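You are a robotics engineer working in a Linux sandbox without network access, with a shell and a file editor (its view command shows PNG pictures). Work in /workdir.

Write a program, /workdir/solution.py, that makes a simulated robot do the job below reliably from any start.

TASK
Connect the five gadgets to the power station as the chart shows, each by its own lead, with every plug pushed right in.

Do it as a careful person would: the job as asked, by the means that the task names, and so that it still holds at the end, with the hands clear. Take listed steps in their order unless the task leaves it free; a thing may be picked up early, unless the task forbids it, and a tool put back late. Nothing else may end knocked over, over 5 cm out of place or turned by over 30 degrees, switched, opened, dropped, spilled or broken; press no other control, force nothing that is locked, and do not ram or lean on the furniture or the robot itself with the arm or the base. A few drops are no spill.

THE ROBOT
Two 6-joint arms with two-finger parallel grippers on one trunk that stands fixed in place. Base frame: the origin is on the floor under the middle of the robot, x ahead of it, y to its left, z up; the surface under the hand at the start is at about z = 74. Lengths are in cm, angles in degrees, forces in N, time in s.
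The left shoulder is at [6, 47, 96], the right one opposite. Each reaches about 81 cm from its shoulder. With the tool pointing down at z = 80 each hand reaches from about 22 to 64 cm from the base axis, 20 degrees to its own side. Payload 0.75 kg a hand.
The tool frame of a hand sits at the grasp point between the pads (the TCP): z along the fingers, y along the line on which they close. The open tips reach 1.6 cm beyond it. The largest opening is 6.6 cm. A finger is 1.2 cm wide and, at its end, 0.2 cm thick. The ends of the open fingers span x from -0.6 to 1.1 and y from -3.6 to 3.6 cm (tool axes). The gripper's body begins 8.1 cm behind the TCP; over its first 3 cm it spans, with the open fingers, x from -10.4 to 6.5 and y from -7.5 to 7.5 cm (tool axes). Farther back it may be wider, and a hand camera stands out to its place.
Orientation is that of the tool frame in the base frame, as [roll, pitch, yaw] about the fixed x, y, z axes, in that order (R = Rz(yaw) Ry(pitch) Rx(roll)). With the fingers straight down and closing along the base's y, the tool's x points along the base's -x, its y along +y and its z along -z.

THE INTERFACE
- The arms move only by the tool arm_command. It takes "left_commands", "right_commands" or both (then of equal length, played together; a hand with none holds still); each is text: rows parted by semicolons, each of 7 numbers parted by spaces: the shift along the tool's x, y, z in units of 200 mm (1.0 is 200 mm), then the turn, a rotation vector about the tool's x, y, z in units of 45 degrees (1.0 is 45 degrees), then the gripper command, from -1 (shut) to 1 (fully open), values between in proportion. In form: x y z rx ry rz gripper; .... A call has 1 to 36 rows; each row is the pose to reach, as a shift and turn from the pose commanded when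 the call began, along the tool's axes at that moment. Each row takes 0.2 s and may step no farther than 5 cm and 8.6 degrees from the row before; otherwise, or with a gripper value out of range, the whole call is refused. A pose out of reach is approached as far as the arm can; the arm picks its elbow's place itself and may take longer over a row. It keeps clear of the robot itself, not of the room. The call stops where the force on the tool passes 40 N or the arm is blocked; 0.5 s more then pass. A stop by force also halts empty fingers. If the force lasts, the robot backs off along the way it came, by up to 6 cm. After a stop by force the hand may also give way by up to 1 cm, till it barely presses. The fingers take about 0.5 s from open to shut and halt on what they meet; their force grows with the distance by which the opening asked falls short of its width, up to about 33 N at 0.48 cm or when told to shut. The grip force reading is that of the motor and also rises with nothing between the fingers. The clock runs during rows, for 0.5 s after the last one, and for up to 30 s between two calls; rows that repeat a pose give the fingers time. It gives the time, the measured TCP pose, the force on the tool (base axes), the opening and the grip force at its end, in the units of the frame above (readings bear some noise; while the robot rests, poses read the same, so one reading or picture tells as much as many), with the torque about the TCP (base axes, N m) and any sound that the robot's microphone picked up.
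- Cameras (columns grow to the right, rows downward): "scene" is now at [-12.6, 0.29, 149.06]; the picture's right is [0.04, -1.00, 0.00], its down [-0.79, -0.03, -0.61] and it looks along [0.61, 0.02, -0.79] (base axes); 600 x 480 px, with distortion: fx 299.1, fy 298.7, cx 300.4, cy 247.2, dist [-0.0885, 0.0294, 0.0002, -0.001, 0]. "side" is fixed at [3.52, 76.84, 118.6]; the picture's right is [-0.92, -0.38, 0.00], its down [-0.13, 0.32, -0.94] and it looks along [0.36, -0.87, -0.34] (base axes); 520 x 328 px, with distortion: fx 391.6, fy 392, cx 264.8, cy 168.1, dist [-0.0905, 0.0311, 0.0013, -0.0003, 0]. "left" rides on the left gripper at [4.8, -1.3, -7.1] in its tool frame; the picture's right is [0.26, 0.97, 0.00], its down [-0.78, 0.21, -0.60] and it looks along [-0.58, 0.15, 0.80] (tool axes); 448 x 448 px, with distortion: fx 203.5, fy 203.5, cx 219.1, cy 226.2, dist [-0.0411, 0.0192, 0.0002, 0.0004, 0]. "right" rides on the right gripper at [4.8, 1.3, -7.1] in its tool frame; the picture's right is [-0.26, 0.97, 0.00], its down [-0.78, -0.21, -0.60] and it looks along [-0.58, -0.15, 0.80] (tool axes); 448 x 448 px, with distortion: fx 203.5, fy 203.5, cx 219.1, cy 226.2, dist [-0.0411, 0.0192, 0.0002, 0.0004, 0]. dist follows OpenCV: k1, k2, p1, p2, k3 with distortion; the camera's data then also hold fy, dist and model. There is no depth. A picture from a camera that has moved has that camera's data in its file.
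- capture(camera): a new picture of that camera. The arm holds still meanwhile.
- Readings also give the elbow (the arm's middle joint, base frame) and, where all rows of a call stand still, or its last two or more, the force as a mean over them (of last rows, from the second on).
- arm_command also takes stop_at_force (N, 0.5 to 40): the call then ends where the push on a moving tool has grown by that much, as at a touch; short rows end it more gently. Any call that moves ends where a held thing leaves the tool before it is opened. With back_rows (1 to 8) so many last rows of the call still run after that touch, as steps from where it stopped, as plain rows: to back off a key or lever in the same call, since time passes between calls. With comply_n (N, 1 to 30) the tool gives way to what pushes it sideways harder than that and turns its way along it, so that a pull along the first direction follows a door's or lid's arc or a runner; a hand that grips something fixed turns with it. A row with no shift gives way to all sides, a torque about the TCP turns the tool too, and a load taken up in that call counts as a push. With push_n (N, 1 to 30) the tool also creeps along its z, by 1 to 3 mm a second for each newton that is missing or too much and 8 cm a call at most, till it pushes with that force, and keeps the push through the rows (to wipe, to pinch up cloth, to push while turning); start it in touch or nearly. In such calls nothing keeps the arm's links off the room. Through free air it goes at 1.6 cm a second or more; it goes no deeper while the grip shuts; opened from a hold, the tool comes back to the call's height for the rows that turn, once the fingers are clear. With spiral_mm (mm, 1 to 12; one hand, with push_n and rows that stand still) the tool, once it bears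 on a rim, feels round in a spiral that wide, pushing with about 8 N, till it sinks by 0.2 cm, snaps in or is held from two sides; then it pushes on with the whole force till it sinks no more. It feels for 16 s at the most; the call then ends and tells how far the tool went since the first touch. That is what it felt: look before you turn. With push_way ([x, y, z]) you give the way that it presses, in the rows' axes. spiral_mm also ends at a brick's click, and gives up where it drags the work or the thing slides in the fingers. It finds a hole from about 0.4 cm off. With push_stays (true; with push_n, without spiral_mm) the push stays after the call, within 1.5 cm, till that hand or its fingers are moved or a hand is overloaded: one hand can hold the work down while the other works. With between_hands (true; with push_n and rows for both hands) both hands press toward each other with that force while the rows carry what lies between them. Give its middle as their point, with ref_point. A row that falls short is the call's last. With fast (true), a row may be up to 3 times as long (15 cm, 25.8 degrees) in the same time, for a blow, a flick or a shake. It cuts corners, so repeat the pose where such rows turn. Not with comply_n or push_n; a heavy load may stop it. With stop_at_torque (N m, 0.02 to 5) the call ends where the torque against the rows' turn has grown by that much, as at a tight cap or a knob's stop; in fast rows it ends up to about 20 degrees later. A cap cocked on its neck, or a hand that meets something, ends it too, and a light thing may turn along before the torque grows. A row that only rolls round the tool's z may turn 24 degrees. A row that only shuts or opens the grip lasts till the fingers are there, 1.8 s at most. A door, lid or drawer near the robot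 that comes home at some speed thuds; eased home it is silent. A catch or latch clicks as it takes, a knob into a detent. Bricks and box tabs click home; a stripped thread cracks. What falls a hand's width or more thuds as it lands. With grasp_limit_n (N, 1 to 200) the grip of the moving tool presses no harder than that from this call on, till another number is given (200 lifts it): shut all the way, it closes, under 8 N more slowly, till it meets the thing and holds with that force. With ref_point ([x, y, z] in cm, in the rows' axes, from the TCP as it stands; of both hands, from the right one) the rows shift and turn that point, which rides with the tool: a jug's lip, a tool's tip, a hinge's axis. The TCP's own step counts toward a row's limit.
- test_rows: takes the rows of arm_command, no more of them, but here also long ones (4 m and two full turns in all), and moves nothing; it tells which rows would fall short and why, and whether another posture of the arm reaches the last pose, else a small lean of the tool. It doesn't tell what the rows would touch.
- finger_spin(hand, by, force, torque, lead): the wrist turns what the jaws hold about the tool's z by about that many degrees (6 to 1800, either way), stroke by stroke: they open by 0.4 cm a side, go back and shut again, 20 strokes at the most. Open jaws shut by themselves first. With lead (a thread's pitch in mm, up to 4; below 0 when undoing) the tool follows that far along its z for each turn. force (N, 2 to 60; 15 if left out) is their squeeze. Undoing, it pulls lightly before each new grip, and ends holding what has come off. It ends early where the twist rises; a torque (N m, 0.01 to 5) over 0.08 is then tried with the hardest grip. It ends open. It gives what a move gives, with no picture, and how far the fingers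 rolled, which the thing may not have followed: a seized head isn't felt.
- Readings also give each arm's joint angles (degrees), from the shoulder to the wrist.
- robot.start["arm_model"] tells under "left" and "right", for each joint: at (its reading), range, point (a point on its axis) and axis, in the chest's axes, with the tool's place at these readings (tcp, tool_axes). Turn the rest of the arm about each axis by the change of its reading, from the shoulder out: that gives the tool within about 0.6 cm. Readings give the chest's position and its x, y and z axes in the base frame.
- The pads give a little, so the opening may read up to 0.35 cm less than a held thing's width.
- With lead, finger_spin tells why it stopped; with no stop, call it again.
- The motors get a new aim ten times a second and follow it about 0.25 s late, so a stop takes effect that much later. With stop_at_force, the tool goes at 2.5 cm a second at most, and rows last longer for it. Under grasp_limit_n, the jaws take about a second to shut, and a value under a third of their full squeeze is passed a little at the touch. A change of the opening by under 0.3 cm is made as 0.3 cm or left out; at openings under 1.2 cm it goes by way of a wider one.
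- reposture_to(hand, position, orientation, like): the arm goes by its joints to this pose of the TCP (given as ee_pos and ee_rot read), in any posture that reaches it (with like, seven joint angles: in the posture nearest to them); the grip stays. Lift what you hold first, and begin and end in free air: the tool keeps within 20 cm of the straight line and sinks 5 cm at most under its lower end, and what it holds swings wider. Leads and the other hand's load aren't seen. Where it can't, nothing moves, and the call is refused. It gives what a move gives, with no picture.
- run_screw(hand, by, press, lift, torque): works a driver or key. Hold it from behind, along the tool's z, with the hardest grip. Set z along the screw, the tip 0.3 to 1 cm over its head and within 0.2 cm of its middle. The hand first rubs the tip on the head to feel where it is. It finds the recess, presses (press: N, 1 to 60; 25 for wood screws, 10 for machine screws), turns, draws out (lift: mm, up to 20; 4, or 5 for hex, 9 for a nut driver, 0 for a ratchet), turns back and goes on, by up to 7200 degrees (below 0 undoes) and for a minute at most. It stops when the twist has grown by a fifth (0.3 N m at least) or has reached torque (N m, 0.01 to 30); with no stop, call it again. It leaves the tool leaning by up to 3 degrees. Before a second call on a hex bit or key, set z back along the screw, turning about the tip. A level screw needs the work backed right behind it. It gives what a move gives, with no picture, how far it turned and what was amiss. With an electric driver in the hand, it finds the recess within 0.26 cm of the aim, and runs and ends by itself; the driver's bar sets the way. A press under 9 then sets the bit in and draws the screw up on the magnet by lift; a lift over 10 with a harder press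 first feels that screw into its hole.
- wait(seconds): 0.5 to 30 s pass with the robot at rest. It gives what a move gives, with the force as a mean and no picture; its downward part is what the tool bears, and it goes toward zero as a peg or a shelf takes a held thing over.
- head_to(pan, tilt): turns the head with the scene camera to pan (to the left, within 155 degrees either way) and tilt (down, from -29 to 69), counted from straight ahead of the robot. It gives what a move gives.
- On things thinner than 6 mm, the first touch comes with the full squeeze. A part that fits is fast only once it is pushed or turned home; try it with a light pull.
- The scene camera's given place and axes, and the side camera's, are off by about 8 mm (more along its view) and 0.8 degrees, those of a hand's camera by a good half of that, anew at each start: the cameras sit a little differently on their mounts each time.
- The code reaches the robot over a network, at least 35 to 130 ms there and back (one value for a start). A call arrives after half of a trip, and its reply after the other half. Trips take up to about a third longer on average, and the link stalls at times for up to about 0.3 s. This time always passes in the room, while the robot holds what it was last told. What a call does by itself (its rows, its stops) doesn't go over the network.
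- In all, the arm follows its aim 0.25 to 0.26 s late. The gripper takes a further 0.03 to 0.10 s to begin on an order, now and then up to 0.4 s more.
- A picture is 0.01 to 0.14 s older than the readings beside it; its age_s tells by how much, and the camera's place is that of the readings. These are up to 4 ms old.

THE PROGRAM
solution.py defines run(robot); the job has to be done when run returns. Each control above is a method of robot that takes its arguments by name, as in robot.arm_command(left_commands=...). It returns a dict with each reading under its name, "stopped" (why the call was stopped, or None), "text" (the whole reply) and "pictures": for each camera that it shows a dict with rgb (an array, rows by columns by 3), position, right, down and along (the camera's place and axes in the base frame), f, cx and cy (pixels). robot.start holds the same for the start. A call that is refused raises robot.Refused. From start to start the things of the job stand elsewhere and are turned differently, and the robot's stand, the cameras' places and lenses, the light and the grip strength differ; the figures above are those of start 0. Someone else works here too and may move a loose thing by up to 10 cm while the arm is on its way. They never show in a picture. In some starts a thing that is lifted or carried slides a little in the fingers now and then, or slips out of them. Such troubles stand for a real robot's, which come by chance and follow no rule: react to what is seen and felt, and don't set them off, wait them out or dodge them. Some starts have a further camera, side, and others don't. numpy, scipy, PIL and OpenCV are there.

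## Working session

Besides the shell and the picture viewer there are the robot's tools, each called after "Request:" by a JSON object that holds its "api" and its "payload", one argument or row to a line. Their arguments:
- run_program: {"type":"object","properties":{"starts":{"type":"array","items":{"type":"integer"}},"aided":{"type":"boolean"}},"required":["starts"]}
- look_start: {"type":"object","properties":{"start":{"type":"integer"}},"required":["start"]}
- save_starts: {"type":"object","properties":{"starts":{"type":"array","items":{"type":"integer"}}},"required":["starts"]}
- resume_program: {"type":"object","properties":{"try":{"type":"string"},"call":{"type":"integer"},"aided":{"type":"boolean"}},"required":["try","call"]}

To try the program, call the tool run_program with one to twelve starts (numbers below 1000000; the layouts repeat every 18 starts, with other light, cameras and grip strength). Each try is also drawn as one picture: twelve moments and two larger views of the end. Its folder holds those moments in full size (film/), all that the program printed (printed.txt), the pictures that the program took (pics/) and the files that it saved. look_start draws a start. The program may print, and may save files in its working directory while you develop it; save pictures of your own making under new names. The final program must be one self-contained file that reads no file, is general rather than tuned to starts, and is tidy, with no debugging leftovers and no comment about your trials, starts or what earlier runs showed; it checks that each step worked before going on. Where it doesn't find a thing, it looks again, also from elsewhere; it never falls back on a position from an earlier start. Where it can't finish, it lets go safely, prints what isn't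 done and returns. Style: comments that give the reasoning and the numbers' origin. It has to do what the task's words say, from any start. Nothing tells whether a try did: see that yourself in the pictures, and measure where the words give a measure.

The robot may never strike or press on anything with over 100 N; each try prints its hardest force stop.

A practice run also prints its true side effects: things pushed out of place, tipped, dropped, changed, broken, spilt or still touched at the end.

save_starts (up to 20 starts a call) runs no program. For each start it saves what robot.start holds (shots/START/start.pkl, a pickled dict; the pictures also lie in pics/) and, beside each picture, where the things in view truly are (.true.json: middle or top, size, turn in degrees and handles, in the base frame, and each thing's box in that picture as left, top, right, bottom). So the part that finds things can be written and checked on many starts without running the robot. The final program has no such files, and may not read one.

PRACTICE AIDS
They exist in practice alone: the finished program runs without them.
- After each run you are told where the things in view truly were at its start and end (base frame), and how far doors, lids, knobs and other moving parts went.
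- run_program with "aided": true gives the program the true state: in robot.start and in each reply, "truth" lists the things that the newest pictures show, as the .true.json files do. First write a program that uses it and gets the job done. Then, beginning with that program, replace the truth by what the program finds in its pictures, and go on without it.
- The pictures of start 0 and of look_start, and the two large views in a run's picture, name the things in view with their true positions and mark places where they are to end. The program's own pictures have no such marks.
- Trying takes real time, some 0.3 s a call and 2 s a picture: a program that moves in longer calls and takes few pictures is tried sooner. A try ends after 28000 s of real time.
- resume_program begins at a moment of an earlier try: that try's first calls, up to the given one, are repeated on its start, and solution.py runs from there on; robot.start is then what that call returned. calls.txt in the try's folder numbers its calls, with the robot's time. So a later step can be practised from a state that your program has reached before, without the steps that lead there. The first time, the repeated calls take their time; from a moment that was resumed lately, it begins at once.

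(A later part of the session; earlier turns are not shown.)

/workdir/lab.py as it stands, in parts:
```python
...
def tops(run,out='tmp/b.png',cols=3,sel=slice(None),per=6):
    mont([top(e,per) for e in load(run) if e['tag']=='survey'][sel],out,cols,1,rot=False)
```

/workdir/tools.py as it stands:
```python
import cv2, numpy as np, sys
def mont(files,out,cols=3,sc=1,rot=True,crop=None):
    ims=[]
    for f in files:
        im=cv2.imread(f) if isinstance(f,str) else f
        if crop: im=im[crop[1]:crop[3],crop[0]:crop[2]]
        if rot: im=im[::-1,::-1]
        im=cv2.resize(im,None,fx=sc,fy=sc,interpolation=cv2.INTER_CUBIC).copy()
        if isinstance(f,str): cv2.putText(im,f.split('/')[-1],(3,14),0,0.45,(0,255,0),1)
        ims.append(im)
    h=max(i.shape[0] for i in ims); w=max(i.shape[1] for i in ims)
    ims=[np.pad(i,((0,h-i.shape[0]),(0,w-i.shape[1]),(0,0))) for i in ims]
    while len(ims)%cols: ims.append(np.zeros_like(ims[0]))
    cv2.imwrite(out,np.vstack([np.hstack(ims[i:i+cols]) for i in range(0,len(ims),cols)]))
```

```bash
cd /workdir; cat src/f2_chart.py src/g_job.py src/h_find.py src/i_grip.py
```

```text
# ----------------------------------------------------------------- the chart

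# The card leans back by 30 degrees behind the board. In its frame x points into it, y left
# and z up along it from its foot. Each row, from port 1 down, holds a dark box with the
# port's number, a bar in the lead's colour and a box in the gadget's colour.
CARD_SIZE = (41.4, 31.2)
ROWS = 26.2 - 3.3 * np.arange(5)
PORT_BOX, BAR, GADGET_BOX = (19.6, 12.5), (11.0, -0.8), (-2.2, -19.3)       # from y, to y
BAR_BELOW = 0.75
# Log R, G, B of the inks less those of the paper, as the head's camera sees them.
LEAD_INKS = {'red': (-.33, -.75, -.75), 'yellow': (-.1, -.2, -.58), 'black': (-.9, -.9, -.9),
             'white': (0, 0, 0), 'purple': (-.48, -.6, -.32)}
GADGET_INKS = {'fan': (-.5, -.22, -.36), 'speaker': (-.86, -.56, -.21), 'battery': (-.48, -.45, -.39),
               'night light': (-.07, -.3, -.2), 'clock': (-.06, -.37, -.78)}


def chart_edges(eye):
    width, height = CARD_SIZE
    edges = [line((0, s * width / 2, 12), (0, s * width / 2, height - 1), -s * Y, LIGHT, 10)
             for s in (1, -1)]
    edges.append(line((0, 1 - width / 2, height), (0, width / 2 - 1, height), -Z, LIGHT, 20))
    for z, (left, right) in itertools.product(ROWS, (PORT_BOX, GADGET_BOX)):
        edges.append(rectangle(np.array([0, (left + right) / 2, z]), (left - right) / 2 * Y,
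                               1.3 * Z, -LIGHT, 3))
    return np.vstack(edges)


def read_chart(view):
    """The lead and the gadget of ports 1 to 5, or None if the picture leaves any doubt."""
    card = view.search(chart_edges, pose(about(Y, 30), (24, 0, -BOARD_THICKNESS)),
                       spread((3, 7, 0.3), (0.3, 1, 6)), 40000, 12, (4, 3, 2, 2))
    if card.share < 0.5:
        return None

    def colour(span, z):
        points = np.linspace((0, span[0], z), (0, span[1], z), 40)
        return np.median(sample(view.log, view.pixels(apply(card.pose, points))), 0)

    def names(inks, span, offsets):
        paper = colour(span, ROWS[-1] - 6)
        seen = [np.mean([colour(span, z + dz) for dz in offsets], 0) - paper for z in ROWS]
        ranked = []
        for order in itertools.permutations(inks):
            miss = np.array([inks[name] for name in order]) - seen
            # Blur and shadows change the brightness far more than the hue.
            ranked.append((norm(miss - 0.7 * miss.mean(1, keepdims=True)), order))
        (best, order), (second, _) = sorted(ranked)[:2]
        return order if best < 0.8 * second else None

    leads, gadgets = names(LEAD_INKS, BAR, [-BAR_BELOW]), names(GADGET_INKS, GADGET_BOX, (0.8, -0.8))
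    return list(zip(leads, gadgets)) if leads and gadgets else None

# ------------------------------------------------------------------- the job

CARRY_HEIGHT = 7.5          # of the TCP: the fingertips then pass over plugs that are in
EASY_SPAN = 34              # ends of a cord that lie farther apart than this pull at each other
LOOP_MARGIN = 2.5
PITCH = [0]  #D
GRIP_BEHIND = 0.25          # fingertips behind the body's middle leave its front in view


def grasp_pose(place, tilt, height=0.0, along=-GRIP_BEHIND):
    """The tool's pose with its fingertips on either side of a plug that lies at place."""
    axes = hand_axes(tilt, heading(place))
    return pose(axes, apply(level(place, height), along * X) - axes @ FINGERTIP)


def footing(place, height=0.0):
    """The fingertips' x, y, z and yaw at a plug that lies at place."""
    return np.array([*place[:2, 3], height, heading(place)])


class Job:
    def __init__(self, robot):
        self.robot, self.kit = robot, Kit()
        self.board = None       # the board's pose in the base frame
        self.drift = spread(0, 0)       # how far it may have slid since it was last seen
        self.head_error = None
        self.arms = [Arm(self, 'left'), Arm(self, 'right')]
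        self.plugs = []
        self.room = None        # see room_map
        self.snaps = self.pops = 0      # a plug snaps as it goes home, and pops as it leaves

    def other(self, arm):
        return self.arms[arm is self.arms[0]]

    def call(self, control, **arguments):
        reply = getattr(self.robot, control)(**arguments)
        heard = ' '.join(row for row in reply['text'].splitlines() if row.startswith('heard'))
        self.snaps += heard.count('snap')
        self.pops += heard.count('pop')
        return reply

    def picture(self, camera):
        return View(self.call('capture', camera=camera)['pictures'][camera])

    def note(self, *a, **k): pass  #D

    # -- finding the board and calibrating the arms on it

    def overview(self):
        """A picture from the head, with its camera placed by the board's edges."""
        for arm in self.arms:
            arm.park()
        height = TABLE_Z + BOARD_THICKNESS
        for pan, tilt in ((0, 50), (-15, 44), (15, 56)):
            self.call('head_to', pan=pan, tilt=tilt)
            view = self.picture('scene')
            found = None
            if self.board is not None:
                found = view.search(self.kit.edges, self.head_error @ self.board,
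                                    spread(0.5, 0.4), 500, 1, (4, 3, 2))
            if found is None or found.share < 0.5:
                # The board may lie anywhere between the hands' reaches of 22 and 64 cm.
                found = view.search(self.kit.edges, at(41, 0, height),
                                    spread((7, 8, 0.6), (0.7, 0.7, 6)), 40000, 6)
            self.note('overview', found.agreeing, found.visible)
            if found.share > 0.4:
                break
        else:
            raise Setback('the board with the station is not to be seen')
        view.camera = inv(found.pose) @ view.given
        seen = level(found.pose if self.board is None else inv(self.head_error) @ found.pose, height)
        if self.board is None:
            self.board, self.head_error = seen, found.pose @ inv(seen)
        elif norm(step_to(self.board, seen) * (1, 1, 0, 0, 0, 30)) > 0.7:
            self.note('board moved', step_to(self.board, seen))
            self.board, self.drift = seen, spread((0.3, 0.3, 0), (0, 0, 0.5))
        for housing in self.kit.housings:
            self.follow(view, housing)
        return view

    def follow(self, view, housing):
        """Finds a housing anew if it has left its place, as it does when its lead is pulled."""
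        there = view.fit(housing.edges, housing.pose, spread((0.15, 0.15, 0.05), 0.3))
        self.note('housing', housing.name, there.agreeing, there.visible)
        if there.share < 0.55:
            found = view.search(housing.edges, housing.pose, spread((3, 1.5, 0.05), (0.3, 0.3, 8)))
            if found.share > there.share + 0.2:
                housing.pose = level(found.pose)
                self.note('housing moved', housing.name, housing.pose[:2, 3], heading(housing.pose))

    def measure_camera(self, view, shift, degrees, far_off=True):
        """Finds a hand camera's pose from the board; the errors turn about the wrist."""
        cov = spread(shift, degrees, lever=-apply(view.tool, WRIST))
        found = (view.search if far_off else view.fit)(self.kit.edges, np.eye(4), cov)
        view.measured = inv(found.pose) @ view.camera
        return found

    def calibrate(self, arm):
        """The readings are 2 to 6 degrees off, and a socket allows 0.1 cm; the camera, which
        sees both the fingers and the housings, closes that gap."""
        self.other(arm).park()
        for x, y in ((-9, 22), (-4, 16), (-12, 28)):
            arm.move(pose(hand_axes(0), (x, y * arm.sign, 11)), opening=FULL_OPENING, pace=4)
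            pair = [arm.look()]
            arm.set_opening(4.3)
            if arm.fit_mount(pair + [arm.look()]):
                break
        else:
            raise Setback(f'the {arm.side} camera does not show its fingers clearly')
        views, good = [], []
        # x, y, z, tilt and yaw: high up at first, then spread over where the hand will work.
        for x, y, z, tilt, yaw in ((-5, 22, 14, 12, 0), (-4, 10, 11, 22, -8), (-2, 3, 7, 30, 0),
                                   (-8, 14, 7, 25, 25), (2, 19, 5.5, 15, 0), (1, 29, 6, 20, -12),
                                   (-6, 26, 9, 28, -30), (-1, 9, 6, 16, 0)):
            target = pose(hand_axes(tilt, yaw * arm.sign), (x, y * arm.sign, z))
            arm.move(arm.within_reach(target), opening=FULL_OPENING)
            view = arm.look()
            views.append(view)
            found = self.measure_camera(view, *((0.4, 1.2) if len(good) > 1 else (0.8, 3.0)))
            if found.share > 0.4 and found.agreeing > 50:
                good.append(view)
                arm.fit_errors(good)
        good = []
        for view in views:      # once more, now that the guesses are close
            arm.place_view(view)
            if self.measure_camera(view, 0.2, 0.6, far_off=False).share > 0.4:
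                good.append(view)
        if len(good) < 4 or np.sum(arm.fit_errors(good) < 5) < 4:
            raise Setback(f'the {arm.side} arm could not be calibrated')
        for view in good:
            arm.place_view(view)
            view.camera = view.measured
        return good

    def look(self, arm):
        """A hand picture, used first to follow the board, which creeps under hard pushes."""
        view = arm.look()
        self.hide_plugged(view)
        self.drift = self.drift + spread((0.02, 0.02, 0), (0, 0, 0.02))
        cov = self.drift + spread(0.06, 0.25, lever=-view.camera[:3, 3])
        if self.drift[0, 0] > 0.15 ** 2:
            found = view.search(self.kit.edges, np.eye(4), cov, 1000, 2, (5, 3, 2))
        else:
            found = view.fit(self.kit.edges, np.eye(4), cov)
        self.note('board', found.agreeing, found.visible, step_to(np.eye(4), found.pose) * (1, 1, 1, 57, 57, 57))
        if found.agreeing > 40 and found.share > 0.35:
            gain = self.drift @ np.linalg.inv(cov)
            step = gain @ step_to(np.eye(4), found.pose)
            self.board = self.board @ moved(np.eye(4), step * (1, 1, 0, 0, 0, 1))
            self.drift = self.drift - gain @ (cov - found.cov) @ gain.T
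        elif found.visible > 100 and found.share < 0.2:
            raise Setback('the board is not where it was')
        arm.place_view(view)
        return view

    def hide_plugged(self, view):
        for plug in self.plugs:
            if plug.state != 'loose':
                plug.hide_in(view, plug.home, 3)

    # -- finding plugs

    def survey(self):
        """Rough places of the loose plugs from the head. Returns all likely ones by colour."""
        view = self.overview()
        self.room = room_map(view, self.kit)
        self.hide_plugged(view)
        colours, places = Colours(view, self.kit), {}
        for colour in LEADS:
            loose = [p for p in self.plugs if p.colour == colour and p.state == 'loose']
            if not loose:
                continue
            patches = spot_plugs(colours, colour, [p.kind for p in loose], (-5, 0), 45)
            places[colour] = [p[0].pose[:2, 3] for p in patches if p[0].score > 0.35]
            for plug, sighting in match(loose, patches, 0.45, 0.3):
                plug.pose = sighting.pose
        self.note('survey', view=view)
        return places

    def look_at(self, place):
        """Holds the fingertips of the arm that reaches best 7 cm over a place, and looks."""
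        over = at(min(place[0], 2), place[1], 0)

        def trouble(choice):
            arm, target = choice
            return max(norm(arm.to_shoulder(apply(target, WRIST))), LONGEST_REACH - 3) + arm.parked / 2

        arm, target = min(((arm, grasp_pose(over, tilt, 7, 0)) for tilt in (15, 25)
                           for arm in self.arms), key=trouble)
        self.travel(arm, arm.within_reach(target), opening=FULL_OPENING)
        return self.look(arm)

    def spot(self, view, plug, middle, half):
        """Looks for the plug around middle, noting its mate too if that shows."""
        self.hide_plugged(view)
        colours = Colours(view, self.kit)
        ends = [p for p in (plug, plug.mate) if p.state == 'loose']
        patches = spot_plugs(colours, plug.colour, [p.kind for p in ends], middle, half)
        for patch in patches: self.note('patch', [(s.kind, s.on_edge, round(float(s.score), 2)) for s in patch], patch[0].pose[:3, 3], heading(patch[0].pose))  #D
        found = dict(match(ends, patches, 0.55, 0.15))
        for end, sighting in found.items():
            end.pose, end.on_edge = sighting.pose, sighting.on_edge
        self.note('spot', view=view, plug=plug)
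        return colours if plug in found else None

    def find(self, plug):
        """Looks where the plug was, then where the head sees its colour, then everywhere."""
        def places():
            if plug.pose is not None:
                yield plug.pose[:2, 3]
            yield from self.survey()[plug.colour]
            yield from itertools.product((0, -11), (30, 15, 0, -15, -30))

        looked = []
        for place in places():
            if all(norm(np.subtract(place, p)) > 3 for p in looked):
                looked.append(place)
                if self.spot(self.look_at(place), plug, place, 10):
                    return
        raise Setback(f'the {plug.name} is not to be seen')

    # -- taking and leaving a plug

    def travel(self, arm, target, **how):
        """Up, across and down, keeping short of the housings."""
        self.other(arm).park()
        way = []
        for T in [target] if arm.parked else [arm.tool(), target]:
            way.append(arm.within_reach(at(0, 0, max(CARRY_HEIGHT - T[2, 3], 0)) @ T, LONGEST_REACH))
        if len(way) == 2 and abs(way[0][1, 3] - way[1][1, 3]) > 4:
            way[1:1] = [at(min(2 - T[0, 3], 0), 0, 0) @ T for T in way]
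        arm.move(*way, target, **how)

    def hover(self, arm, plug, tilt):
        """Looks at the plug from just above it. Returns the cords that lie near it."""
        self.travel(arm, grasp_pose(plug.pose, tilt, 4.5), opening=FULL_OPENING)
        colours = self.spot(self.look(arm), plug, plug.pose[:2, 3], 3)
        if not colours:
            raise Setback(f'the {plug.name} is no longer there')
        cords = cords_near(colours, plug)
        self.note('cords', plug.name, int(np.sum(np.all(np.abs(cords) < (1.2, plug.width / 2 + 0.9), 1))), distance(np.outer([-2.4, -1.2, 0, 1.2, 2.2], (1, 0)), cords))
        return cords

    def grip(self, arm, plug, tilt, along=-GRIP_BEHIND):
        """Takes the plug by its sides, level and with its underside even with the fingertips.

        A picture can tell neither its pitch nor its height well enough, and its cord may
        hold its tail up. So it is first held lightly and pressed flat on the board.
        """
        def tips():
            return apply(arm.tool(), FINGERTIP)[2]

        arm.move(grasp_pose(plug.pose, tilt, 3, along), opening=plug.width + 1.2)
        arm.nudge(grasp_pose(plug.pose, tilt, 2, along))
        view = arm.look()
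        found = view.fit(plug.edges(), plug.pose, lying_spread(plug.pose, 0.15, 3))
        self.note('low', found.agreeing, found.visible, step_to(plug.pose, found.pose) * (1, 1, 1, 57, 57, 57), view=view, plug=plug)
        if found.share < 0.3:
            raise Setback(f'the {plug.name} is no longer there')
        plug.pose = found.pose
        for height in (0.9, 0.5):
            arm.nudge(grasp_pose(plug.pose, tilt, height, along))
        press = arm.bear_down(tips(), 5)
        floor = tips()
        arm.shift(by(0, 0, 0.45) - press)
        for _ in range(2):
            arm.nudge(grasp_pose(plug.pose, tilt, floor + 0.45, along))
        above = tips() - floor  #D
        arm.set_opening(0, grasp_limit_n=3)
        light = arm.gap  #D
        press = arm.bear_down(tips() - floor, 9)
        arm.set_opening(0, grasp_limit_n=200)
        self.note('grip', round(floor, 2), round(above, 2), round(tips() - floor, 2), light, arm.gap)
        tool, floor = arm.tool(), min(floor, tips())
        middle = apply(tool, apply(inv(tool), plug.pose[:3, 3]) * (1, 0, 1))
        ahead = unit(np.cross(tool[:3, 1], Z))
        lies = pose(np.c_[ahead, tool[:3, 1], np.cross(ahead, tool[:3, 1])],
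                    (*middle[:2], floor + plug.height / 2))
        arm.shift(-press)
        if abs(arm.gap - plug.held_gap) > 0.15:
            raise Setback(f'the fingers closed to {arm.gap:.2f} cm on the {plug.name}')
        arm.plug, arm.held = plug, inv(tool) @ lies

    def pick(self, arm, plug, tilt):
        self.hover(arm, plug, tilt)
        self.grip(arm, plug, tilt)
        arm.shift(by(0, 0, 3), pace=1.5)
        self.see_held(arm, arm.look(), 0.2)

    def see_held(self, arm, view, slide, with_nose=True):
        plug = arm.plug
        if abs(arm.gap - plug.held_gap) > 0.15:
            raise Setback(f'the {plug.name} slipped out of the fingers')
        guess = view.tool @ arm.held
        arm.hide_fingers(view, [-arm.sign])     # the other finger is behind the plug
        rear = box_corners(np.array([-1.9, 0, -0.2]), (1.4, plug.width, plug.height - 0.4))
        view.hide(apply(inv(view.camera) @ guess, rear), 4, 0)
        cov = spread((slide, 0.03, 0.01), (0.3, 0.3, 0.6), axes=guess[:3, :3])
        found = view.fit(plug.edges(with_nose), guess, cov)
        arm.held = inv(view.tool) @ found.pose
        self.note('held', found.agreeing, found.visible, step_to(guess, found.pose) * (1, 1, 1, 57, 57, 57), view=view, plug=plug, held=arm.held)

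    def put_down(self, arm, place):
        def tool_for(height):
            return level(place, height + arm.plug.height / 2) @ inv(arm.held)

        self.travel(arm, tool_for(2.5), pace=2)
        for height in (1.2, 0.4, 0.1):
            arm.nudge(tool_for(height))
        self.release(arm)

    def release(self, arm):
        plug = arm.plug
        plug.pose = arm.tool() @ arm.held
        arm.plug = arm.held = None
        arm.set_opening(plug.width + 1.3)
        arm.shift(by(-0.5, 0, 5.5), pace=2)
```

```bash
cd /workdir; cat src/j_insert.py src/k_plan.py hooks/main.py hooks/rec.py tmp/mkres.py tmp/simplan.py
```

```text
    # -- plugging in

    def see_socket(self, arm, socket, cov, far_off=False):
        view, plug = arm.look(), arm.plug
        self.hide_plugged(view)
        plug.hide_in(view, view.tool @ arm.held)
        cov = cov + spread(0.025, 0.15, lever=socket[:3, 3] - view.camera[:3, 3])
        found = (view.search if far_off else view.fit)(plug.socket_edges, socket, cov)
        self.note('socket', found.agreeing, found.visible, step_to(plug.socket, found.pose) * (1, 1, 1, 57, 57, 57), np.sqrt(np.diag(found.cov)[:3]), view=view, plug=plug, socket=found.pose)
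        if found.share < 0.3:
            raise Setback(f'the {plug.housing.name} is not where it was')
        self.see_held(arm, view, 0.02, norm((view.tool @ arm.held - socket)[:3, 3]) > 5)
        return found.pose, found.cov

    @staticmethod
    def facing(arm, socket, short, up=0.0):
        """The tool's pose with the plug's tip so far short of a socket and above its axis."""
        return level(socket, socket[2, 3] + up) @ at(-short, 0, 0) @ pose(about(Y, -PITCH[0])) @ at(-arm.plug.tip[0], 0, 0) @ inv(arm.held)

    def find_socket(self, arm):
        """Looks at the socket on the way to it, and feels for the board under it.

        Looking down at 45 degrees, the camera can hardly tell lower from farther. The board
        settles that, since the socket's height over it is known.
        """
        plug = arm.plug
        socket, height = plug.socket, plug.socket[2, 3]
        PITCH[0] = 0  #D
        self.travel(arm, self.facing(arm, socket, 6.5, 3), pace=2)
        cov = self.drift + spread(0.22, (0.3, 0.3, 1))
        socket, cov = self.see_socket(arm, socket, cov, True)
        arm.move(self.facing(arm, socket, 5.5, 1.2))
        for short in (4.2, 2.6, 1.5):
            for _ in range(2):
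                arm.nudge(self.facing(arm, socket, short))
            socket, cov = self.see_socket(arm, socket, cov)

        def underside():
            return (arm.tool() @ arm.held)[2, 3] - plug.height / 2

        for over in (0.9, 0.5):
            arm.nudge(self.facing(arm, socket, 1.5, over + plug.height / 2 - height), pace=1)
        press = arm.bear_down(underside() + height - socket[2, 3], 5)
        error = underside() + height - socket[2, 3]
        self.note('floor', underside(), error, np.sqrt(cov[2, 2]))
        arm.shift(by(0, 0, height - plug.height / 2) - press, pace=1)
        gain = cov[2] / (cov[2, 2] + 0.02 ** 2)
        socket, cov = moved(socket, gain * error), cov - np.outer(gain, cov[2])
        for _ in range(2):
            arm.nudge(self.facing(arm, socket, 1.2))
        seen, _ = self.see_socket(arm, socket, cov)
        return level(seen, socket[2, 3])

    def line_up(self, arm, socket):
        """Brings the plug's tip to the socket's mouth."""
        for short in (1, 0.7, 0.45, 0.3, 0.2, 0.2, 0.2, 0.2):
            # Steps that go only part of the way sideways average out the motors' scatter.
            target = self.facing(arm, socket, short)
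            arm.nudge(target, np.array([1, .7, .7, .7, .7, .7]))
            if short == 0.2 and np.all(np.abs(step_to(arm.tool(), target)[1:3]) < 0.04):
                break

    def push(self, arm, socket):
        """Feeds the nose in gently, then presses it home. Returns how far it got."""
        plug, snaps, way = arm.plug, self.snaps, socket[:3, 0]

        def tip():
            return apply(inv(socket) @ arm.tool() @ arm.held, plug.tip)

        def lead(force):
            return arm.give(arm.held[:3, 3], force * way)

        def follow(command, gone):
            back_in_line = step_to(arm.tool(), self.facing(arm, socket, -tip()[0]))
            return arm.stepped(command, by(*gone * way) + 0.5 * back_in_line)

        arm.shift(by(*0.25 * way))
        pressing, depth, steady = 0, 0, arm.command
        for force in (2, 4, 6) + (8,) * 12:
            gone, depth = tip()[0] - depth, tip()[0]
            self.note('push', pressing, tip(), step_to(arm.tool(), self.facing(arm, socket, 0))[3:] * 57)
            if (force == pressing and gone < 0.2) or norm(tip()[1:]) > 0.4 or self.snaps > snaps:
                break
            steady = arm.stepped(follow(steady, max(gone, 0)), lead(force - pressing))
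            pressing = force
            arm.send([steady], rest=3)
        first = depth
        for force in (15, 18, 21, 24, 27, 30, 33, 36):
            missed = force > 18 and depth < min(first + 0.06, 0.3)
            if self.snaps > snaps or missed or norm(tip()[1:]) > 0.4 or depth > first + 1.6:
                break
            peak = arm.stepped(steady, lead(force - pressing))
            if not arm.send([peak] * 3 + [steady], pace=4.9, rest=1) and self.snaps == snaps:
                arm.send([steady])
            gone, depth = tip()[0] - depth, tip()[0]
            self.note('push', force, tip(), step_to(arm.tool(), self.facing(arm, socket, 0))[3:] * 57)
            steady = follow(steady, gone)
        self.drift = self.drift + spread((0.2, 0.1, 0), (0, 0, 0.2))
        arm.send([arm.stepped(steady, -lead(pressing))], rest=2)
        result = 'home' if self.snaps > snaps else 'missed' if missed else 'stuck'
        self.note('result', plug.name, result, view=arm.look(), plug=plug, held=arm.held)
        return result

    def insert(self, arm):
        plug = arm.plug
        socket = self.find_socket(arm)
        dz, PITCH[0] = self.tweak()  #D
        socket = socket @ at(0, 0, dz)  #D
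        for aside, up in ((0, 0), (0, -0.15), (0, 0.15), (0.13, -0.05), (-0.13, -0.05), (0, -0.3)):
            self.line_up(arm, socket @ at(0, aside, up))
            self.note('aim', plug.name, dz, PITCH[0], socket[:3, 3], view=(v := arm.look()), plug=plug, held=arm.held)
            result = self.push(arm, socket @ at(0, aside, up))
            if result == 'home':
                plug.state = 'home'
                return self.release(arm)
            arm.shift(by(*-1.6 * socket[:3, 0]), pace=0.5, rest=3)
            if result == 'stuck':
                break
        raise Setback(f'the {plug.name} did not go into its socket')

    # -- choosing arms, places and the order

    def strain_at(self, arm, plug):
        """The arm's strain at the lying plug with each of TILTS."""
        clear = [self.kit.clear_of(grasp_pose(plug.pose, tilt), 3) for tilt in TILTS]
        return np.where(clear, arm.strain(footing(plug.pose)), np.inf)

    def strain_inserting(self, arm, plug):
        """The same at its socket. Under 12 degrees, the hand's body would near the housings."""
        height = plug.home[2, 3] - plug.height / 2
        return np.where(TILTS < 12, np.inf, arm.strain(footing(plug.home, height)))

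    def carry(self, plug, wished_y, loops=()):
        """Lays the plug on a free place near wished_y and outside the loops, from which an
        arm can take it to its socket."""
        places = np.array(list(itertools.product(np.arange(-15, 3.1), np.arange(-32, 32.1, 0.5),
                                                 [0], range(-45, 46, 15))), float)
        ahead = np.c_[np.cos(np.radians(places[:, 3])), np.sin(np.radians(places[:, 3]))]
        spines = places[:, None, :2] + SPINE[:, None] * ahead[:, None]
        room = self.room(spines).min(1)
        for course in loops:
            noses, index = np.unique(np.round(2 * spines[:, -1]) / 2, axis=0, return_inverse=True)
            room = np.minimum(room, outside(course, noses)[index.ravel()] - LOOP_MARGIN)
        cost = (np.maximum(3 - room, 0) ** 2 + np.abs(places[:, 3]) / 40
                + np.abs(places[:, 1] - wished_y) / 4 + np.abs(places[:, 0] - plug.pose[0, 3]) / 20)
        if plug.mate.pose is not None:
            span = np.linalg.norm(spines[:, 0] - tail(plug.mate.pose), axis=1)
            cost += np.maximum(span - EASY_SPAN + 4, 0)
        # A plug may spring a little from where it is laid, so the taker needs reach to spare.
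        taking = [(arm.strain(places, 1.0) + self.strain_inserting(arm, plug)).min(1) for arm in self.arms]
        cost += np.minimum(np.min(taking, 0), 30) / 2
        giving = np.array([arm.strain(places) + self.strain_at(arm, plug) for arm in self.arms])
        total = cost[:, None] + giving / 4
        side, k, tilt = np.unravel_index(np.argmin(total), total.shape)
        if not np.isfinite(total[side, k, tilt]):
            raise Setback(f'the {plug.name} is out of reach')
        arm, (x, y, _, yaw) = self.arms[side], places[k]
        self.note('carry', plug.name, arm.side, TILTS[tilt], places[k], 'room', room[k], 'cost', total[side, k, tilt])
        self.pick(arm, plug, TILTS[tilt])
        self.put_down(arm, pose(about(Z, yaw), (x, y, 0)))

    def connect(self, plug):
        """Plugs it in, or lays it where the arm that reaches its socket better can take it."""
        inserting = np.array([self.strain_inserting(arm, plug) for arm in self.arms])
        total = inserting + [self.strain_at(arm, plug) for arm in self.arms]
        side, tilt = np.unravel_index(np.argmin(total), total.shape)
        if total[side, tilt] > inserting.min() + (4 if plug.carried else 2.5):
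            plug.carried += 1
            return self.carry(plug, plug.socket[1, 3])
        self.note('direct', plug.name, self.arms[side].side, TILTS[tilt], total[side, tilt])
        self.pick(self.arms[side], plug, TILTS[tilt])
        self.insert(self.arms[side])

    def under(self, course, plug):
        """The loose plugs of other leads over which the plug's cord would lie on that course."""
        return [p for p in self.plugs if p.colour != plug.colour and p.state == 'loose'
                and p.pose is not None and outside(course, [p.pose[:2, 3]])[0] < 1.2]

    def next_step(self, waiting):
        """Chooses a plug and what to do with it.

        A plug that is carried out of another lead's loop hooks that cord and pulls it out of
        its socket. So a loop's place is cleared first, and the lead goes first whose loop
        would shut in the fewest plugs that belong outside it.
        """
        def loop(plug):
            return cord_course(plug.home, plug.mate.home)

        def shut_in(plug):
            return [p for p in self.under(loop(plug), plug) if outside(loop(plug), [tail(p.home)])[0] > 0]

        def lead_on(plug):
            """How far its socket is on its own side of its mate; below 0 the cord has to cross."""
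            mate = plug.mate.pose[1, 3]
            return (plug.socket[1, 3] - mate) * np.sign(plug.pose[1, 3] - mate)

        def span(plug):
            return norm(tail(plug.home) - tail(plug.mate.pose))

        first = min(waiting, key=lambda p: (len(shut_in(p)), p.mate.state == 'loose'))
        in_the_way = [p for p in shut_in(first) + self.under(loop(first), first) if p in waiting]
        for plug in in_the_way[:1]:
            if lead_on(plug) > 0 and span(plug) < EASY_SPAN and not self.under(cord_course(plug.home, plug.mate.pose), plug):
                return plug, self.connect
            loops = [loop(p) for p in waiting if p.colour != plug.colour]
            towards = plug.pose[1, 3] + np.clip(plug.socket[1, 3] - plug.pose[1, 3], -4, 4)
            return plug, lambda p: self.carry(p, towards, loops)
        ends = [p for p in (first, first.mate) if p in waiting]
        plug = min(ends, key=lambda p: (0, span(p)) if lead_on(p) > 0 else (1, lead_on(p)))
        if len(ends) == 2 and span(plug) > EASY_SPAN:     # it would drag its mate along
            beyond = plug.mate.socket[1, 3] + 6 * np.sign(plug.socket[1, 3] - plug.mate.socket[1, 3])
            return plug, lambda p: self.carry(p, beyond)
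        return plug, self.connect

    def let_go(self, arm):
        if arm.parked:
            return
        if arm.plug and abs(arm.gap - arm.plug.held_gap) < 0.3:
            self.put_down(arm, arm.plug.pose)
        arm.plug = arm.held = None
        if arm.opening == 0:
            arm.set_opening(3, grasp_limit_n=200)
        arm.rise(CARRY_HEIGHT)

    def prepare(self):
        view = self.overview()
        chart = read_chart(view)
        self.note('chart', chart and ' '.join(a[0] + b[0] for a, b in chart), view=view)
        if not chart:
            raise Setback('the chart could not be read')
        for port, (colour, name) in enumerate(chart, 1):
            gadget = next(g for g in self.kit.gadgets if g.name == name)
            ends = Plug(colour, self.kit.station, port), Plug(colour, gadget)
            ends[0].mate, ends[1].mate = ends[::-1]
            self.plugs += ends
        for arm in self.arms:
            self.calibrate(arm)

    def work(self):
        for _ in range(22):
            self.checkpoint()  #D
            waiting = [p for p in self.plugs if p.state != 'home' and p.setbacks < 3]
            if not waiting:
                break
            self.survey()
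            plug = None
            try:
                for plug in waiting:
                    if plug.pose is None:
                        self.find(plug)
                plug, action = self.next_step(waiting)
                self.find(plug)
                action(plug)
            except Setback as setback:
                print(f'Setback: {setback}.')
                plug.setbacks += 1
                for arm in self.arms:
                    self.let_go(arm)
        self.survey()

def run(robot):
    t0=time.time()
    job=restore(robot)[0] if RESUME else Job(Rec(robot))
    rng=np.random.default_rng(int(abs(job.arms[0].given_mount[0,3])*1e6))
    job.tweak=lambda: (float(rng.choice([0,-0.12])),float(rng.choice([0,3])))
    try:
        if not RESUME: job.prepare()
        job.work()
    finally:
        dump(job); print(*SEQ); print('real',round(time.time()-t0),'sim',job.robot.t,'calls',job.robot.n,'home',sum(p.state=='home' for p in job.plugs),'pops',job.pops)

# ---- development hooks
import pickle, time
np.set_printoptions(precision=2,suppress=True,linewidth=170)
class Rec:
    def __init__(s,robot): s.r=robot; s.start=robot.start; s.truth={}; s.fresh={}; s.n=0; s.t=0; s.Refused=robot.Refused; s.take(robot.start)
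    def take(s,o):
        if 'truth' in o: s.fresh={t['name']:t for t in o['truth']}; s.truth.update(s.fresh)
        s.t=o.get('time',s.t)
    def __getattr__(s,k):
        f=getattr(s.r,k)
        def g(**kw):
            o=f(**kw); s.n+=1
            if k=='capture': s.take(o)
            s.t=o.get('time',s.t)
            if o.get('stopped'): print(f'[{s.n}] STOP',o['stopped'][:90],file=LOGF)
            for l in o['text'].split('\n'):
                if 'heard' in l: print(f'[{s.n}]',l[:100],file=LOGF)
                if 'heard' in l and 'snap' not in l: print(f'  [{s.n}]',l[:100])
            return o
        return g
VIEWS=[];SEQ=[]
def truth_board(job):
    if 'charging board' not in job.robot.truth: return job.board
    b=job.robot.truth['charging board']; return pose(about(Z,(b['yaw']+180)%180-90),(*b['centre'][:2],74.9))
def truth_in_board(job,name,fresh=True):
    t=(job.robot.fresh if fresh else job.robot.truth).get(name)
    if t is None: return None
    T=inv(truth_board(job))@pose(about(Z,t['yaw']+90),t['centre']); return T,t
def keep(job,view,tag,**kw):
    d=dict(view.__dict__); d.pop('log',None); d['hidden']=np.packbits(d['hidden'])
    VIEWS.append(dict(tag=tag,n=job.robot.n,view=d,truth=dict(job.robot.fresh),tboard=truth_board(job) if job.robot.truth else None,**kw))
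def dump(job):
    pickle.dump((VIEWS,[(a.errors,a.mount) for a in job.arms]),open('views.pkl','wb'))
LOGF=open('log.txt','w')
def note(self,*a,view=None,plug=None,**kw):
    a=[np.round(x,2) if isinstance(x,(float,np.floating)) else x for x in a]
    if view is not None:
        arm=[x for x in self.arms if not x.parked]
        keep(self,view,a[0],plug=plug and plug.name,kind=plug and plug.kind,mount=arm[0].mount if arm else None,side=arm[0].side if arm else None,board=self.board,ppose=plug and plug.pose,seated=[(p.colour,p.kind,p.housing.name,p.port) for p in self.plugs if p.state!='loose'],**kw)
        r=plug and self.robot.truth and truth_in_board(self,plug.name)
        if r and a[0] in('spot','low') and plug.pose is not None: a+=['err',(plug.pose-r[0])[:3,3],round((heading(plug.pose)-heading(r[0])+90)%180-90),r[1]['tilt'],r[1]['foot_top_z']]
        if r and 'held' in kw: T=view.tool@kw['held']; a+=['err',(T-r[0])[:3,3],round(np.degrees(np.arccos(T[2,0]))-r[1]['tilt'],1)]
        if a[0]=='survey':
            a+=[' | '.join(f"{p.name[:2]}{p.kind[0]} {p.pose[0,3]:.0f},{p.pose[1,3]:.0f} {heading(p.pose):.0f}" for p in self.plugs if p.state=='loose' and p.pose is not None)]
            if self.robot.truth: a+=['B',truth_board(self)[:2,3],round(heading(truth_board(self)))]
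    print(f'[{self.robot.n}]',*a,file=LOGF,flush=True)
    if a[0] in ('board moved','housing moved','slide') or (a[0]=='result' and a[2]!='home'): print(f'[{self.robot.n}]',*a[:4])
    if a[0] in('direct','carry'): SEQ.append(a[1][0]+a[1].split()[1][0]+('' if a[0]=='direct' else '~'))
Job.note=note

CK={}
def state(job):
    g=lambda o,ks:{k:getattr(o,k) for k in ks}
    return dict(job=g(job,('board','drift','head_error','snaps','pops')),arms=[g(a,('errors','mount','given_mount','command','opening','parked','model','chest','shoulder','held'))|{'plug':a.plug and a.plug.name} for a in job.arms],
      housings=[h.pose for h in job.kit.housings],plugs=[{k:v for k,v in p.__dict__.items() if k not in('housing','mate')}|{'housing':p.housing.name} for p in job.plugs])
def checkpoint(job,**kw):
    CK[job.robot.n]=pickle.dumps(state(job)|kw); pickle.dump(CK,open('ck.pkl','wb')); print(f'[{job.robot.n}] CK',kw,file=LOGF,flush=True)
def restore(robot):
    st=pickle.loads(RESUME[1]); robot.start['arm_model']={s:a['model'] for s,a in zip(('left','right'),st['arms'])}
    o=robot.wait(seconds=0.5)
    for k in o:
        if k!='pictures': robot.start[k]=o[k]
    fake=dict(right=(1,0,0),down=(0,1,0),along=(0,0,1),position=(0,0,0)); robot.start['pictures']=dict(left=fake,right=fake)
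    job=Job(Rec(robot)); job.robot.n=RESUME[0]+1; job.__dict__.update(st['job']); H={h.name:h for h in job.kit.housings}
    for h,p in zip(job.kit.housings,st['housings']): h.pose=p
    for d in st['plugs']:
        p=Plug(d['colour'],H[d['housing']],d['port']); p.__dict__.update({k:v for k,v in d.items() if k!='housing'}); job.plugs.append(p)
    for p in job.plugs: p.mate=[q for q in job.plugs if q.colour==p.colour and q is not p][0]
    for a,d in zip(job.arms,st['arms']):
        a.__dict__.update(d); a.plug=([p for p in job.plugs if p.name==d['plug']] or [None])[0]
    return job,st
Job.checkpoint=checkpoint
RESUME=None
# usage: mkres.py RUN CALL hook...   builds solution.py that resumes from a checkpoint
import sys,pickle,glob,subprocess
run,n=sys.argv[1],int(sys.argv[2])
ck=pickle.load(open(glob.glob(f'/workdir/runs/{run}*/ck.pkl')[0],'rb'))
subprocess.run(['python3','/workdir/build.py']+sys.argv[3:])
open('/workdir/solution.py','a').write(f'\nRESUME=({n},{ck[n]!r})\n')
# dry run of the planner on ideal states
from lab import *
class R: pass
def go(k):
    st=pickle.load(open(f'shots/{k}/start.pkl','rb')); r=R(); r.start=st; job=Job(r)
    import json; t=json.load(open(glob.glob(f'shots/{k}/pics/*scene*.true.json')[0])); t=t if isinstance(t,list) else t['things']
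    b=[x for x in t if x['name']=='charging board'][0]; job.board=pose(about(Z,(b['yaw']+180)%180-90),(*b['centre'][:2],74.9))
    H={h.name:h for h in job.kit.housings}
    for p,(c,g) in enumerate([('red','fan'),('yellow','speaker'),('black','night light'),('white','clock'),('purple','battery')]):
        a,b_=Plug(c,H['station'],p+1),Plug(c,H[g]); a.mate,b_.mate=b_,a; job.plugs+=[a,b_]
    for p in job.plugs: p.pose=at(0.93,[y for c,kd,y in HOME if c==p.colour and kd==p.kind][0],0.4)
    out=[]; cur={}
    def pick(arm,plug,tilt): cur.update(p=plug,s=f'{plug.name[0]}{plug.name.split()[1][0]}{arm.side[0].upper()}{tilt}')
    def put(arm,place): cur['p'].pose=place; out.append(cur['s']+f'>{place[0,3]:.0f},{place[1,3]:.0f},{heading(place):.0f}')
    def ins(arm): p=cur['p']; p.pose=p.home; p.state='home'; out.append(cur['s'])
    job.pick,job.put_down,job.insert=pick,put,ins
    for _ in range(20):
        w=[p for p in job.plugs if p.state!='home']
        if not w: break
        pts=np.vstack([np.vstack([cord_course(p.pose,p.mate.pose),apply(p.pose,np.outer(SPINE,X))[:,:2]]) for p in job.plugs])
        from scipy.spatial import cKDTree; tr=cKDTree(pts); job.room=lambda P: tr.query(P)[0]-0.4
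        plug,act=job.next_step(w); act(plug)
    print(k,job.board[:2,3].round(0),*out)
for k in sys.argv[1:]: go(int(k))
```

```bash
cd /workdir; time ./py tmp/simplan.py 0 1 2 3 4 5 6 8 9 12 15 16; cat lab.py | head -80
```

```text
0 [38. -2.] psR15>-14,-7,0 pwR15 rsR15 rwR15>-6,8,0 rwL15 bsL15>0,-2,0 bwL15 bsR15 ywL15 ysL15 wwR15 wsR37>-10,20,45 wsL15 psR15
1 [44.  4.] psL15>-14,-7,0 pwL37 rsR23 rwR34>-11,7,15 rwL15 bsL15>-12,-2,0 bwL15 bsR15 ywL15 ysL15 wwR15>-11,-2,0 wwL24 wsR37>-15,14,45 wsL15 psR15
2 [38. -7.] psR15>-14,-7,0 pwR15 rsR15 rwR15>1,8,0 rwL15 bsR17>1,-2,0 bwL19>1,3,0 ywL18 ysL15 bwR15 bsR15 wwR15 wsR37>0,20,30 wsL15 psR15
3 [43.  3.] psL15>-14,-7,0 pwL15>-3,-4,0 pwR25 rsR15 rwR26>-11,7,15 rwL15 bsL15>-12,-2,0 bwL15 bsR15 ywL15 ysL15 wwR15>-11,-2,0 wwL24 wsR37>-15,16,45 wsL15 psR15
4 [43. -2.] psR15>-14,-7,0 pwR19 rsR15 rwR15>-10,8,0 rwL15 bsL15>-12,-2,0 bwL28 bsR15 ywL15 ysL15 wwR21 wsR37>-15,20,45 wsL15 psR15
5 [44. -6.] psR15>-14,-7,0 pwR15 rsR15 rwR15>-6,8,0 rwL19 bsL15>-14,-2,0 bwL15>-12,3,0 ywL31 ysL15 bwR26 bsR15 wwR15 wsR37>-13,20,30 wsL15 psR15
6 [43.  3.] psL15>-14,-7,0 pwL37 rsR16 rwR30>-11,7,15 rwL15 bsL15>-12,-2,0 bwL15 bsR15 ywL15 ysL15 wwR15>-11,-2,0 wwL23 wsR37>-15,14,45 wsL15 psR15
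8 [39. -1.] psR15>-14,-7,0 pwR15 rsR15 rwR15>-9,8,0 rwL15 bsL15>0,-2,0 bwL15 bsR15 ywL15 ysL15 wwR15 wsR37>-11,19,45 wsL15 psR15
9 [39. -6.] psR15>-14,-7,0 pwR15 rsR15 rwR15>1,7,0 rwL15 bsL15>-12,-2,0 bwL17>1,3,0 ywL18 ysL15 bwR15 bsR15 wwR15 wsR33>-11,20,30 wsL15 psR15
12 [44. -7.] psR15>-14,-7,0 pwR15 rsR15 rwR15>-2,8,0 rwL23 bsR31>1,-2,0 bwL31>2,3,-15 ywL37 ysL15 bwR20 bsR15 wwR15 wsR30>-11,20,30 wsL16 psR15
15 [43. -7.] psR15>-14,-7,0 pwR15 rsR15 rwR15>-1,8,0 rwL19 bsR30>1,-2,0 bwL32>1,3,0 ywL32 ysL15 bwR18 bsR15 wwR15 wsR32>-11,20,30 wsL15 psR15
16 [43. -0.] psR15>-14,-7,0 pwR26 rsR15 rwR18>-10,8,0 rwL15 bsL23>0,-2,0 bwL24 bsR15 ywL15 ysL15 wwR28 wsR37>-15,19,45 wsL15 psR15
import sys; sys.path.insert(0,'/workdir')
import importlib, sol
from sol import *
import pickle, glob, time
from tools import mont
np.set_printoptions(precision=2,suppress=True,linewidth=170)
def load(run):
    V,cal=pickle.load(open(glob.glob(f'/workdir/runs/{run}*/views.pkl')[0],'rb'))
    for e in V: e['run']=run
    return V
def view(e):
    v=View.__new__(View); v.__dict__.update(e['view']); h,w=v.rgb.shape[:2]
    v.hidden=np.unpackbits(v.hidden)[:h*w].reshape(h,w).copy()
    v.log=np.log(cv2.GaussianBlur(v.rgb.astype(np.float32),(0,0),0.7)+20); return v
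def crop(v,c,r=50,sc=4,pts=None,gamma=0.7,label=None,pts2=None):
    c=np.round(c).astype(int); im=np.pad(v.rgb,((300,300),(300,300),(0,0)))[c[1]+300-r:c[1]+300+r,c[0]+300-r:c[0]+300+r]
    im=cv2.resize((255*(im[:,:,::-1]/255.)**gamma).astype(np.uint8),None,fx=sc,fy=sc,interpolation=cv2.INTER_CUBIC)
    for P,col in ((pts,(0,255,0)),(pts2,(255,255,0))):
        if P is not None:
            for p in P: cv2.circle(im,tuple(np.round((p-c+r+.5)*sc-.5).astype(int)),1,col,-1)
    im=im[::-1,::-1].copy()
    if label: cv2.putText(im,label,(3,14),0,0.45,(0,255,0),1)
    return im
HOME=[('yellow','wide',29.9),('yellow','flat',24.1),('black','wide',16.4),('black','barrel',10.6),('purple','wide',2.9),('purple','flat',-2.9),('red','wide',-10.6),('red','barrel',-16.4),('white','wide',-24.1),('white','flat',-29.9)]
def top(e,per=6,x0=-21,x1=17,y=40,label=None):
    v=view(e); xs=np.arange(x1,x0,-1/per); ys=np.arange(y,-y,-1/per)
    P=np.stack(np.meshgrid(xs,ys,[0.3],indexing='ij'),-1)[:,:,0]; uv=v.pixels(P)
    im=sample(v.rgb,uv)[...,::-1]*((apply(inv(v.camera),P)[...,2]>2)[...,None]); im=(255*(im/255.)**0.85).astype(np.uint8).copy()
    cv2.putText(im,label or str(e['n']),(3,14),0,0.45,(0,0,0),2); return im
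def tops(run,out='tmp/b.png',cols=3,sel=slice(None),per=6):
    mont([top(e,per) for e in load(run) if e['tag']=='survey'][sel],out,cols,1,rot=False)
real	0m18.079s
user	0m16.223s
sys	0m1.408s
```

View /workdir/start0/pics/000_scene.png

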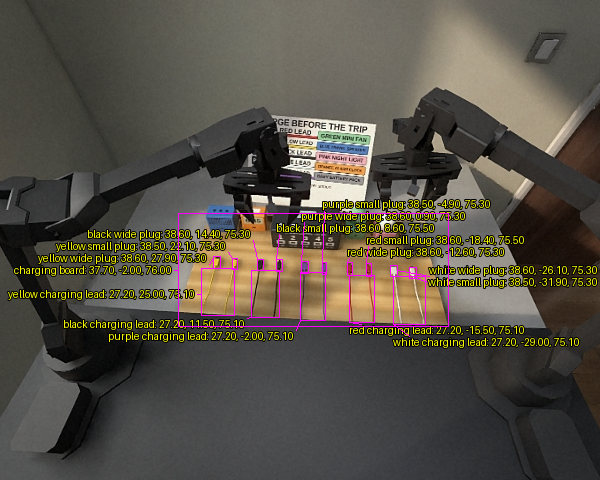

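```bash
cd /workdir; ls runs | tail -12; for r in runs/019*; do echo $r; tail -8 $r/printed.txt | cut -c1-200; done; cat > tmp/t.py <<'E'
from lab import *
tops('019_start0',cols=3,per=5)
E
./py tmp/t.py
```

```text
016_start3
017_start0
018_start0
019_start0
019_start2
019_start3
020_start0
021_start0
o00
o02
o03
o13
runs/019_start0
  [668] STOP stopped in row 3 (left hand): the force on the tool passed i
  [670] STOP stopped in row 3 (left hand): the force on the tool passed i
  [672] STOP stopped in row 2 (left hand): the force on the tool passed i
  [674] STOP stopped in row 3 (left hand): the force on the tool passed i
  [676] STOP stopped in row 3 (left hand): the force on the tool passed i
[676 t775] result white small plug True 35 [-2.68 -0.13 -0.54]
[681 t782] board moved [ 1.31  0.56  0.    0.    0.   -0.03]
real 628 sim 781.9 calls 681 home 10 pops 1
runs/019_start2
[714 t813] result white small plug False 35 [-1.93  0.06 -0.41]
[716 t815] backed [ 0.08 -0.04 -0.11]
[741 t839] result white small plug False 23 [-1.62 -0.03 -0.07]
[743 t841] backed [ 0.34  0.04 -0.11]
the white small plug did not go into its socket
[747 t846] direct white small plug left 19
the fingers closed to 0.72 cm on the white small plug
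real 739 sim 862.4 calls 762 home 7 pops 0
runs/019_start3
[646 t826] result white small plug True 28 [-1.12 -0.04  0.02]
[653 t837] direct yellow wide plug left 15
  [693] STOP stopped in row 3 (left hand): the force on the tool passed i
[693 t880] result yellow wide plug True 32 [-1.06 -0.02 -0.01]
[700 t891] direct yellow small plug left 15
[702] cords yellow small plug 9 0.73
[740 t937] result yellow small plug True 28 [-1.02 -0.08 -0.07]
real 691 sim 944.0 calls 745 home 7 pops 0
```

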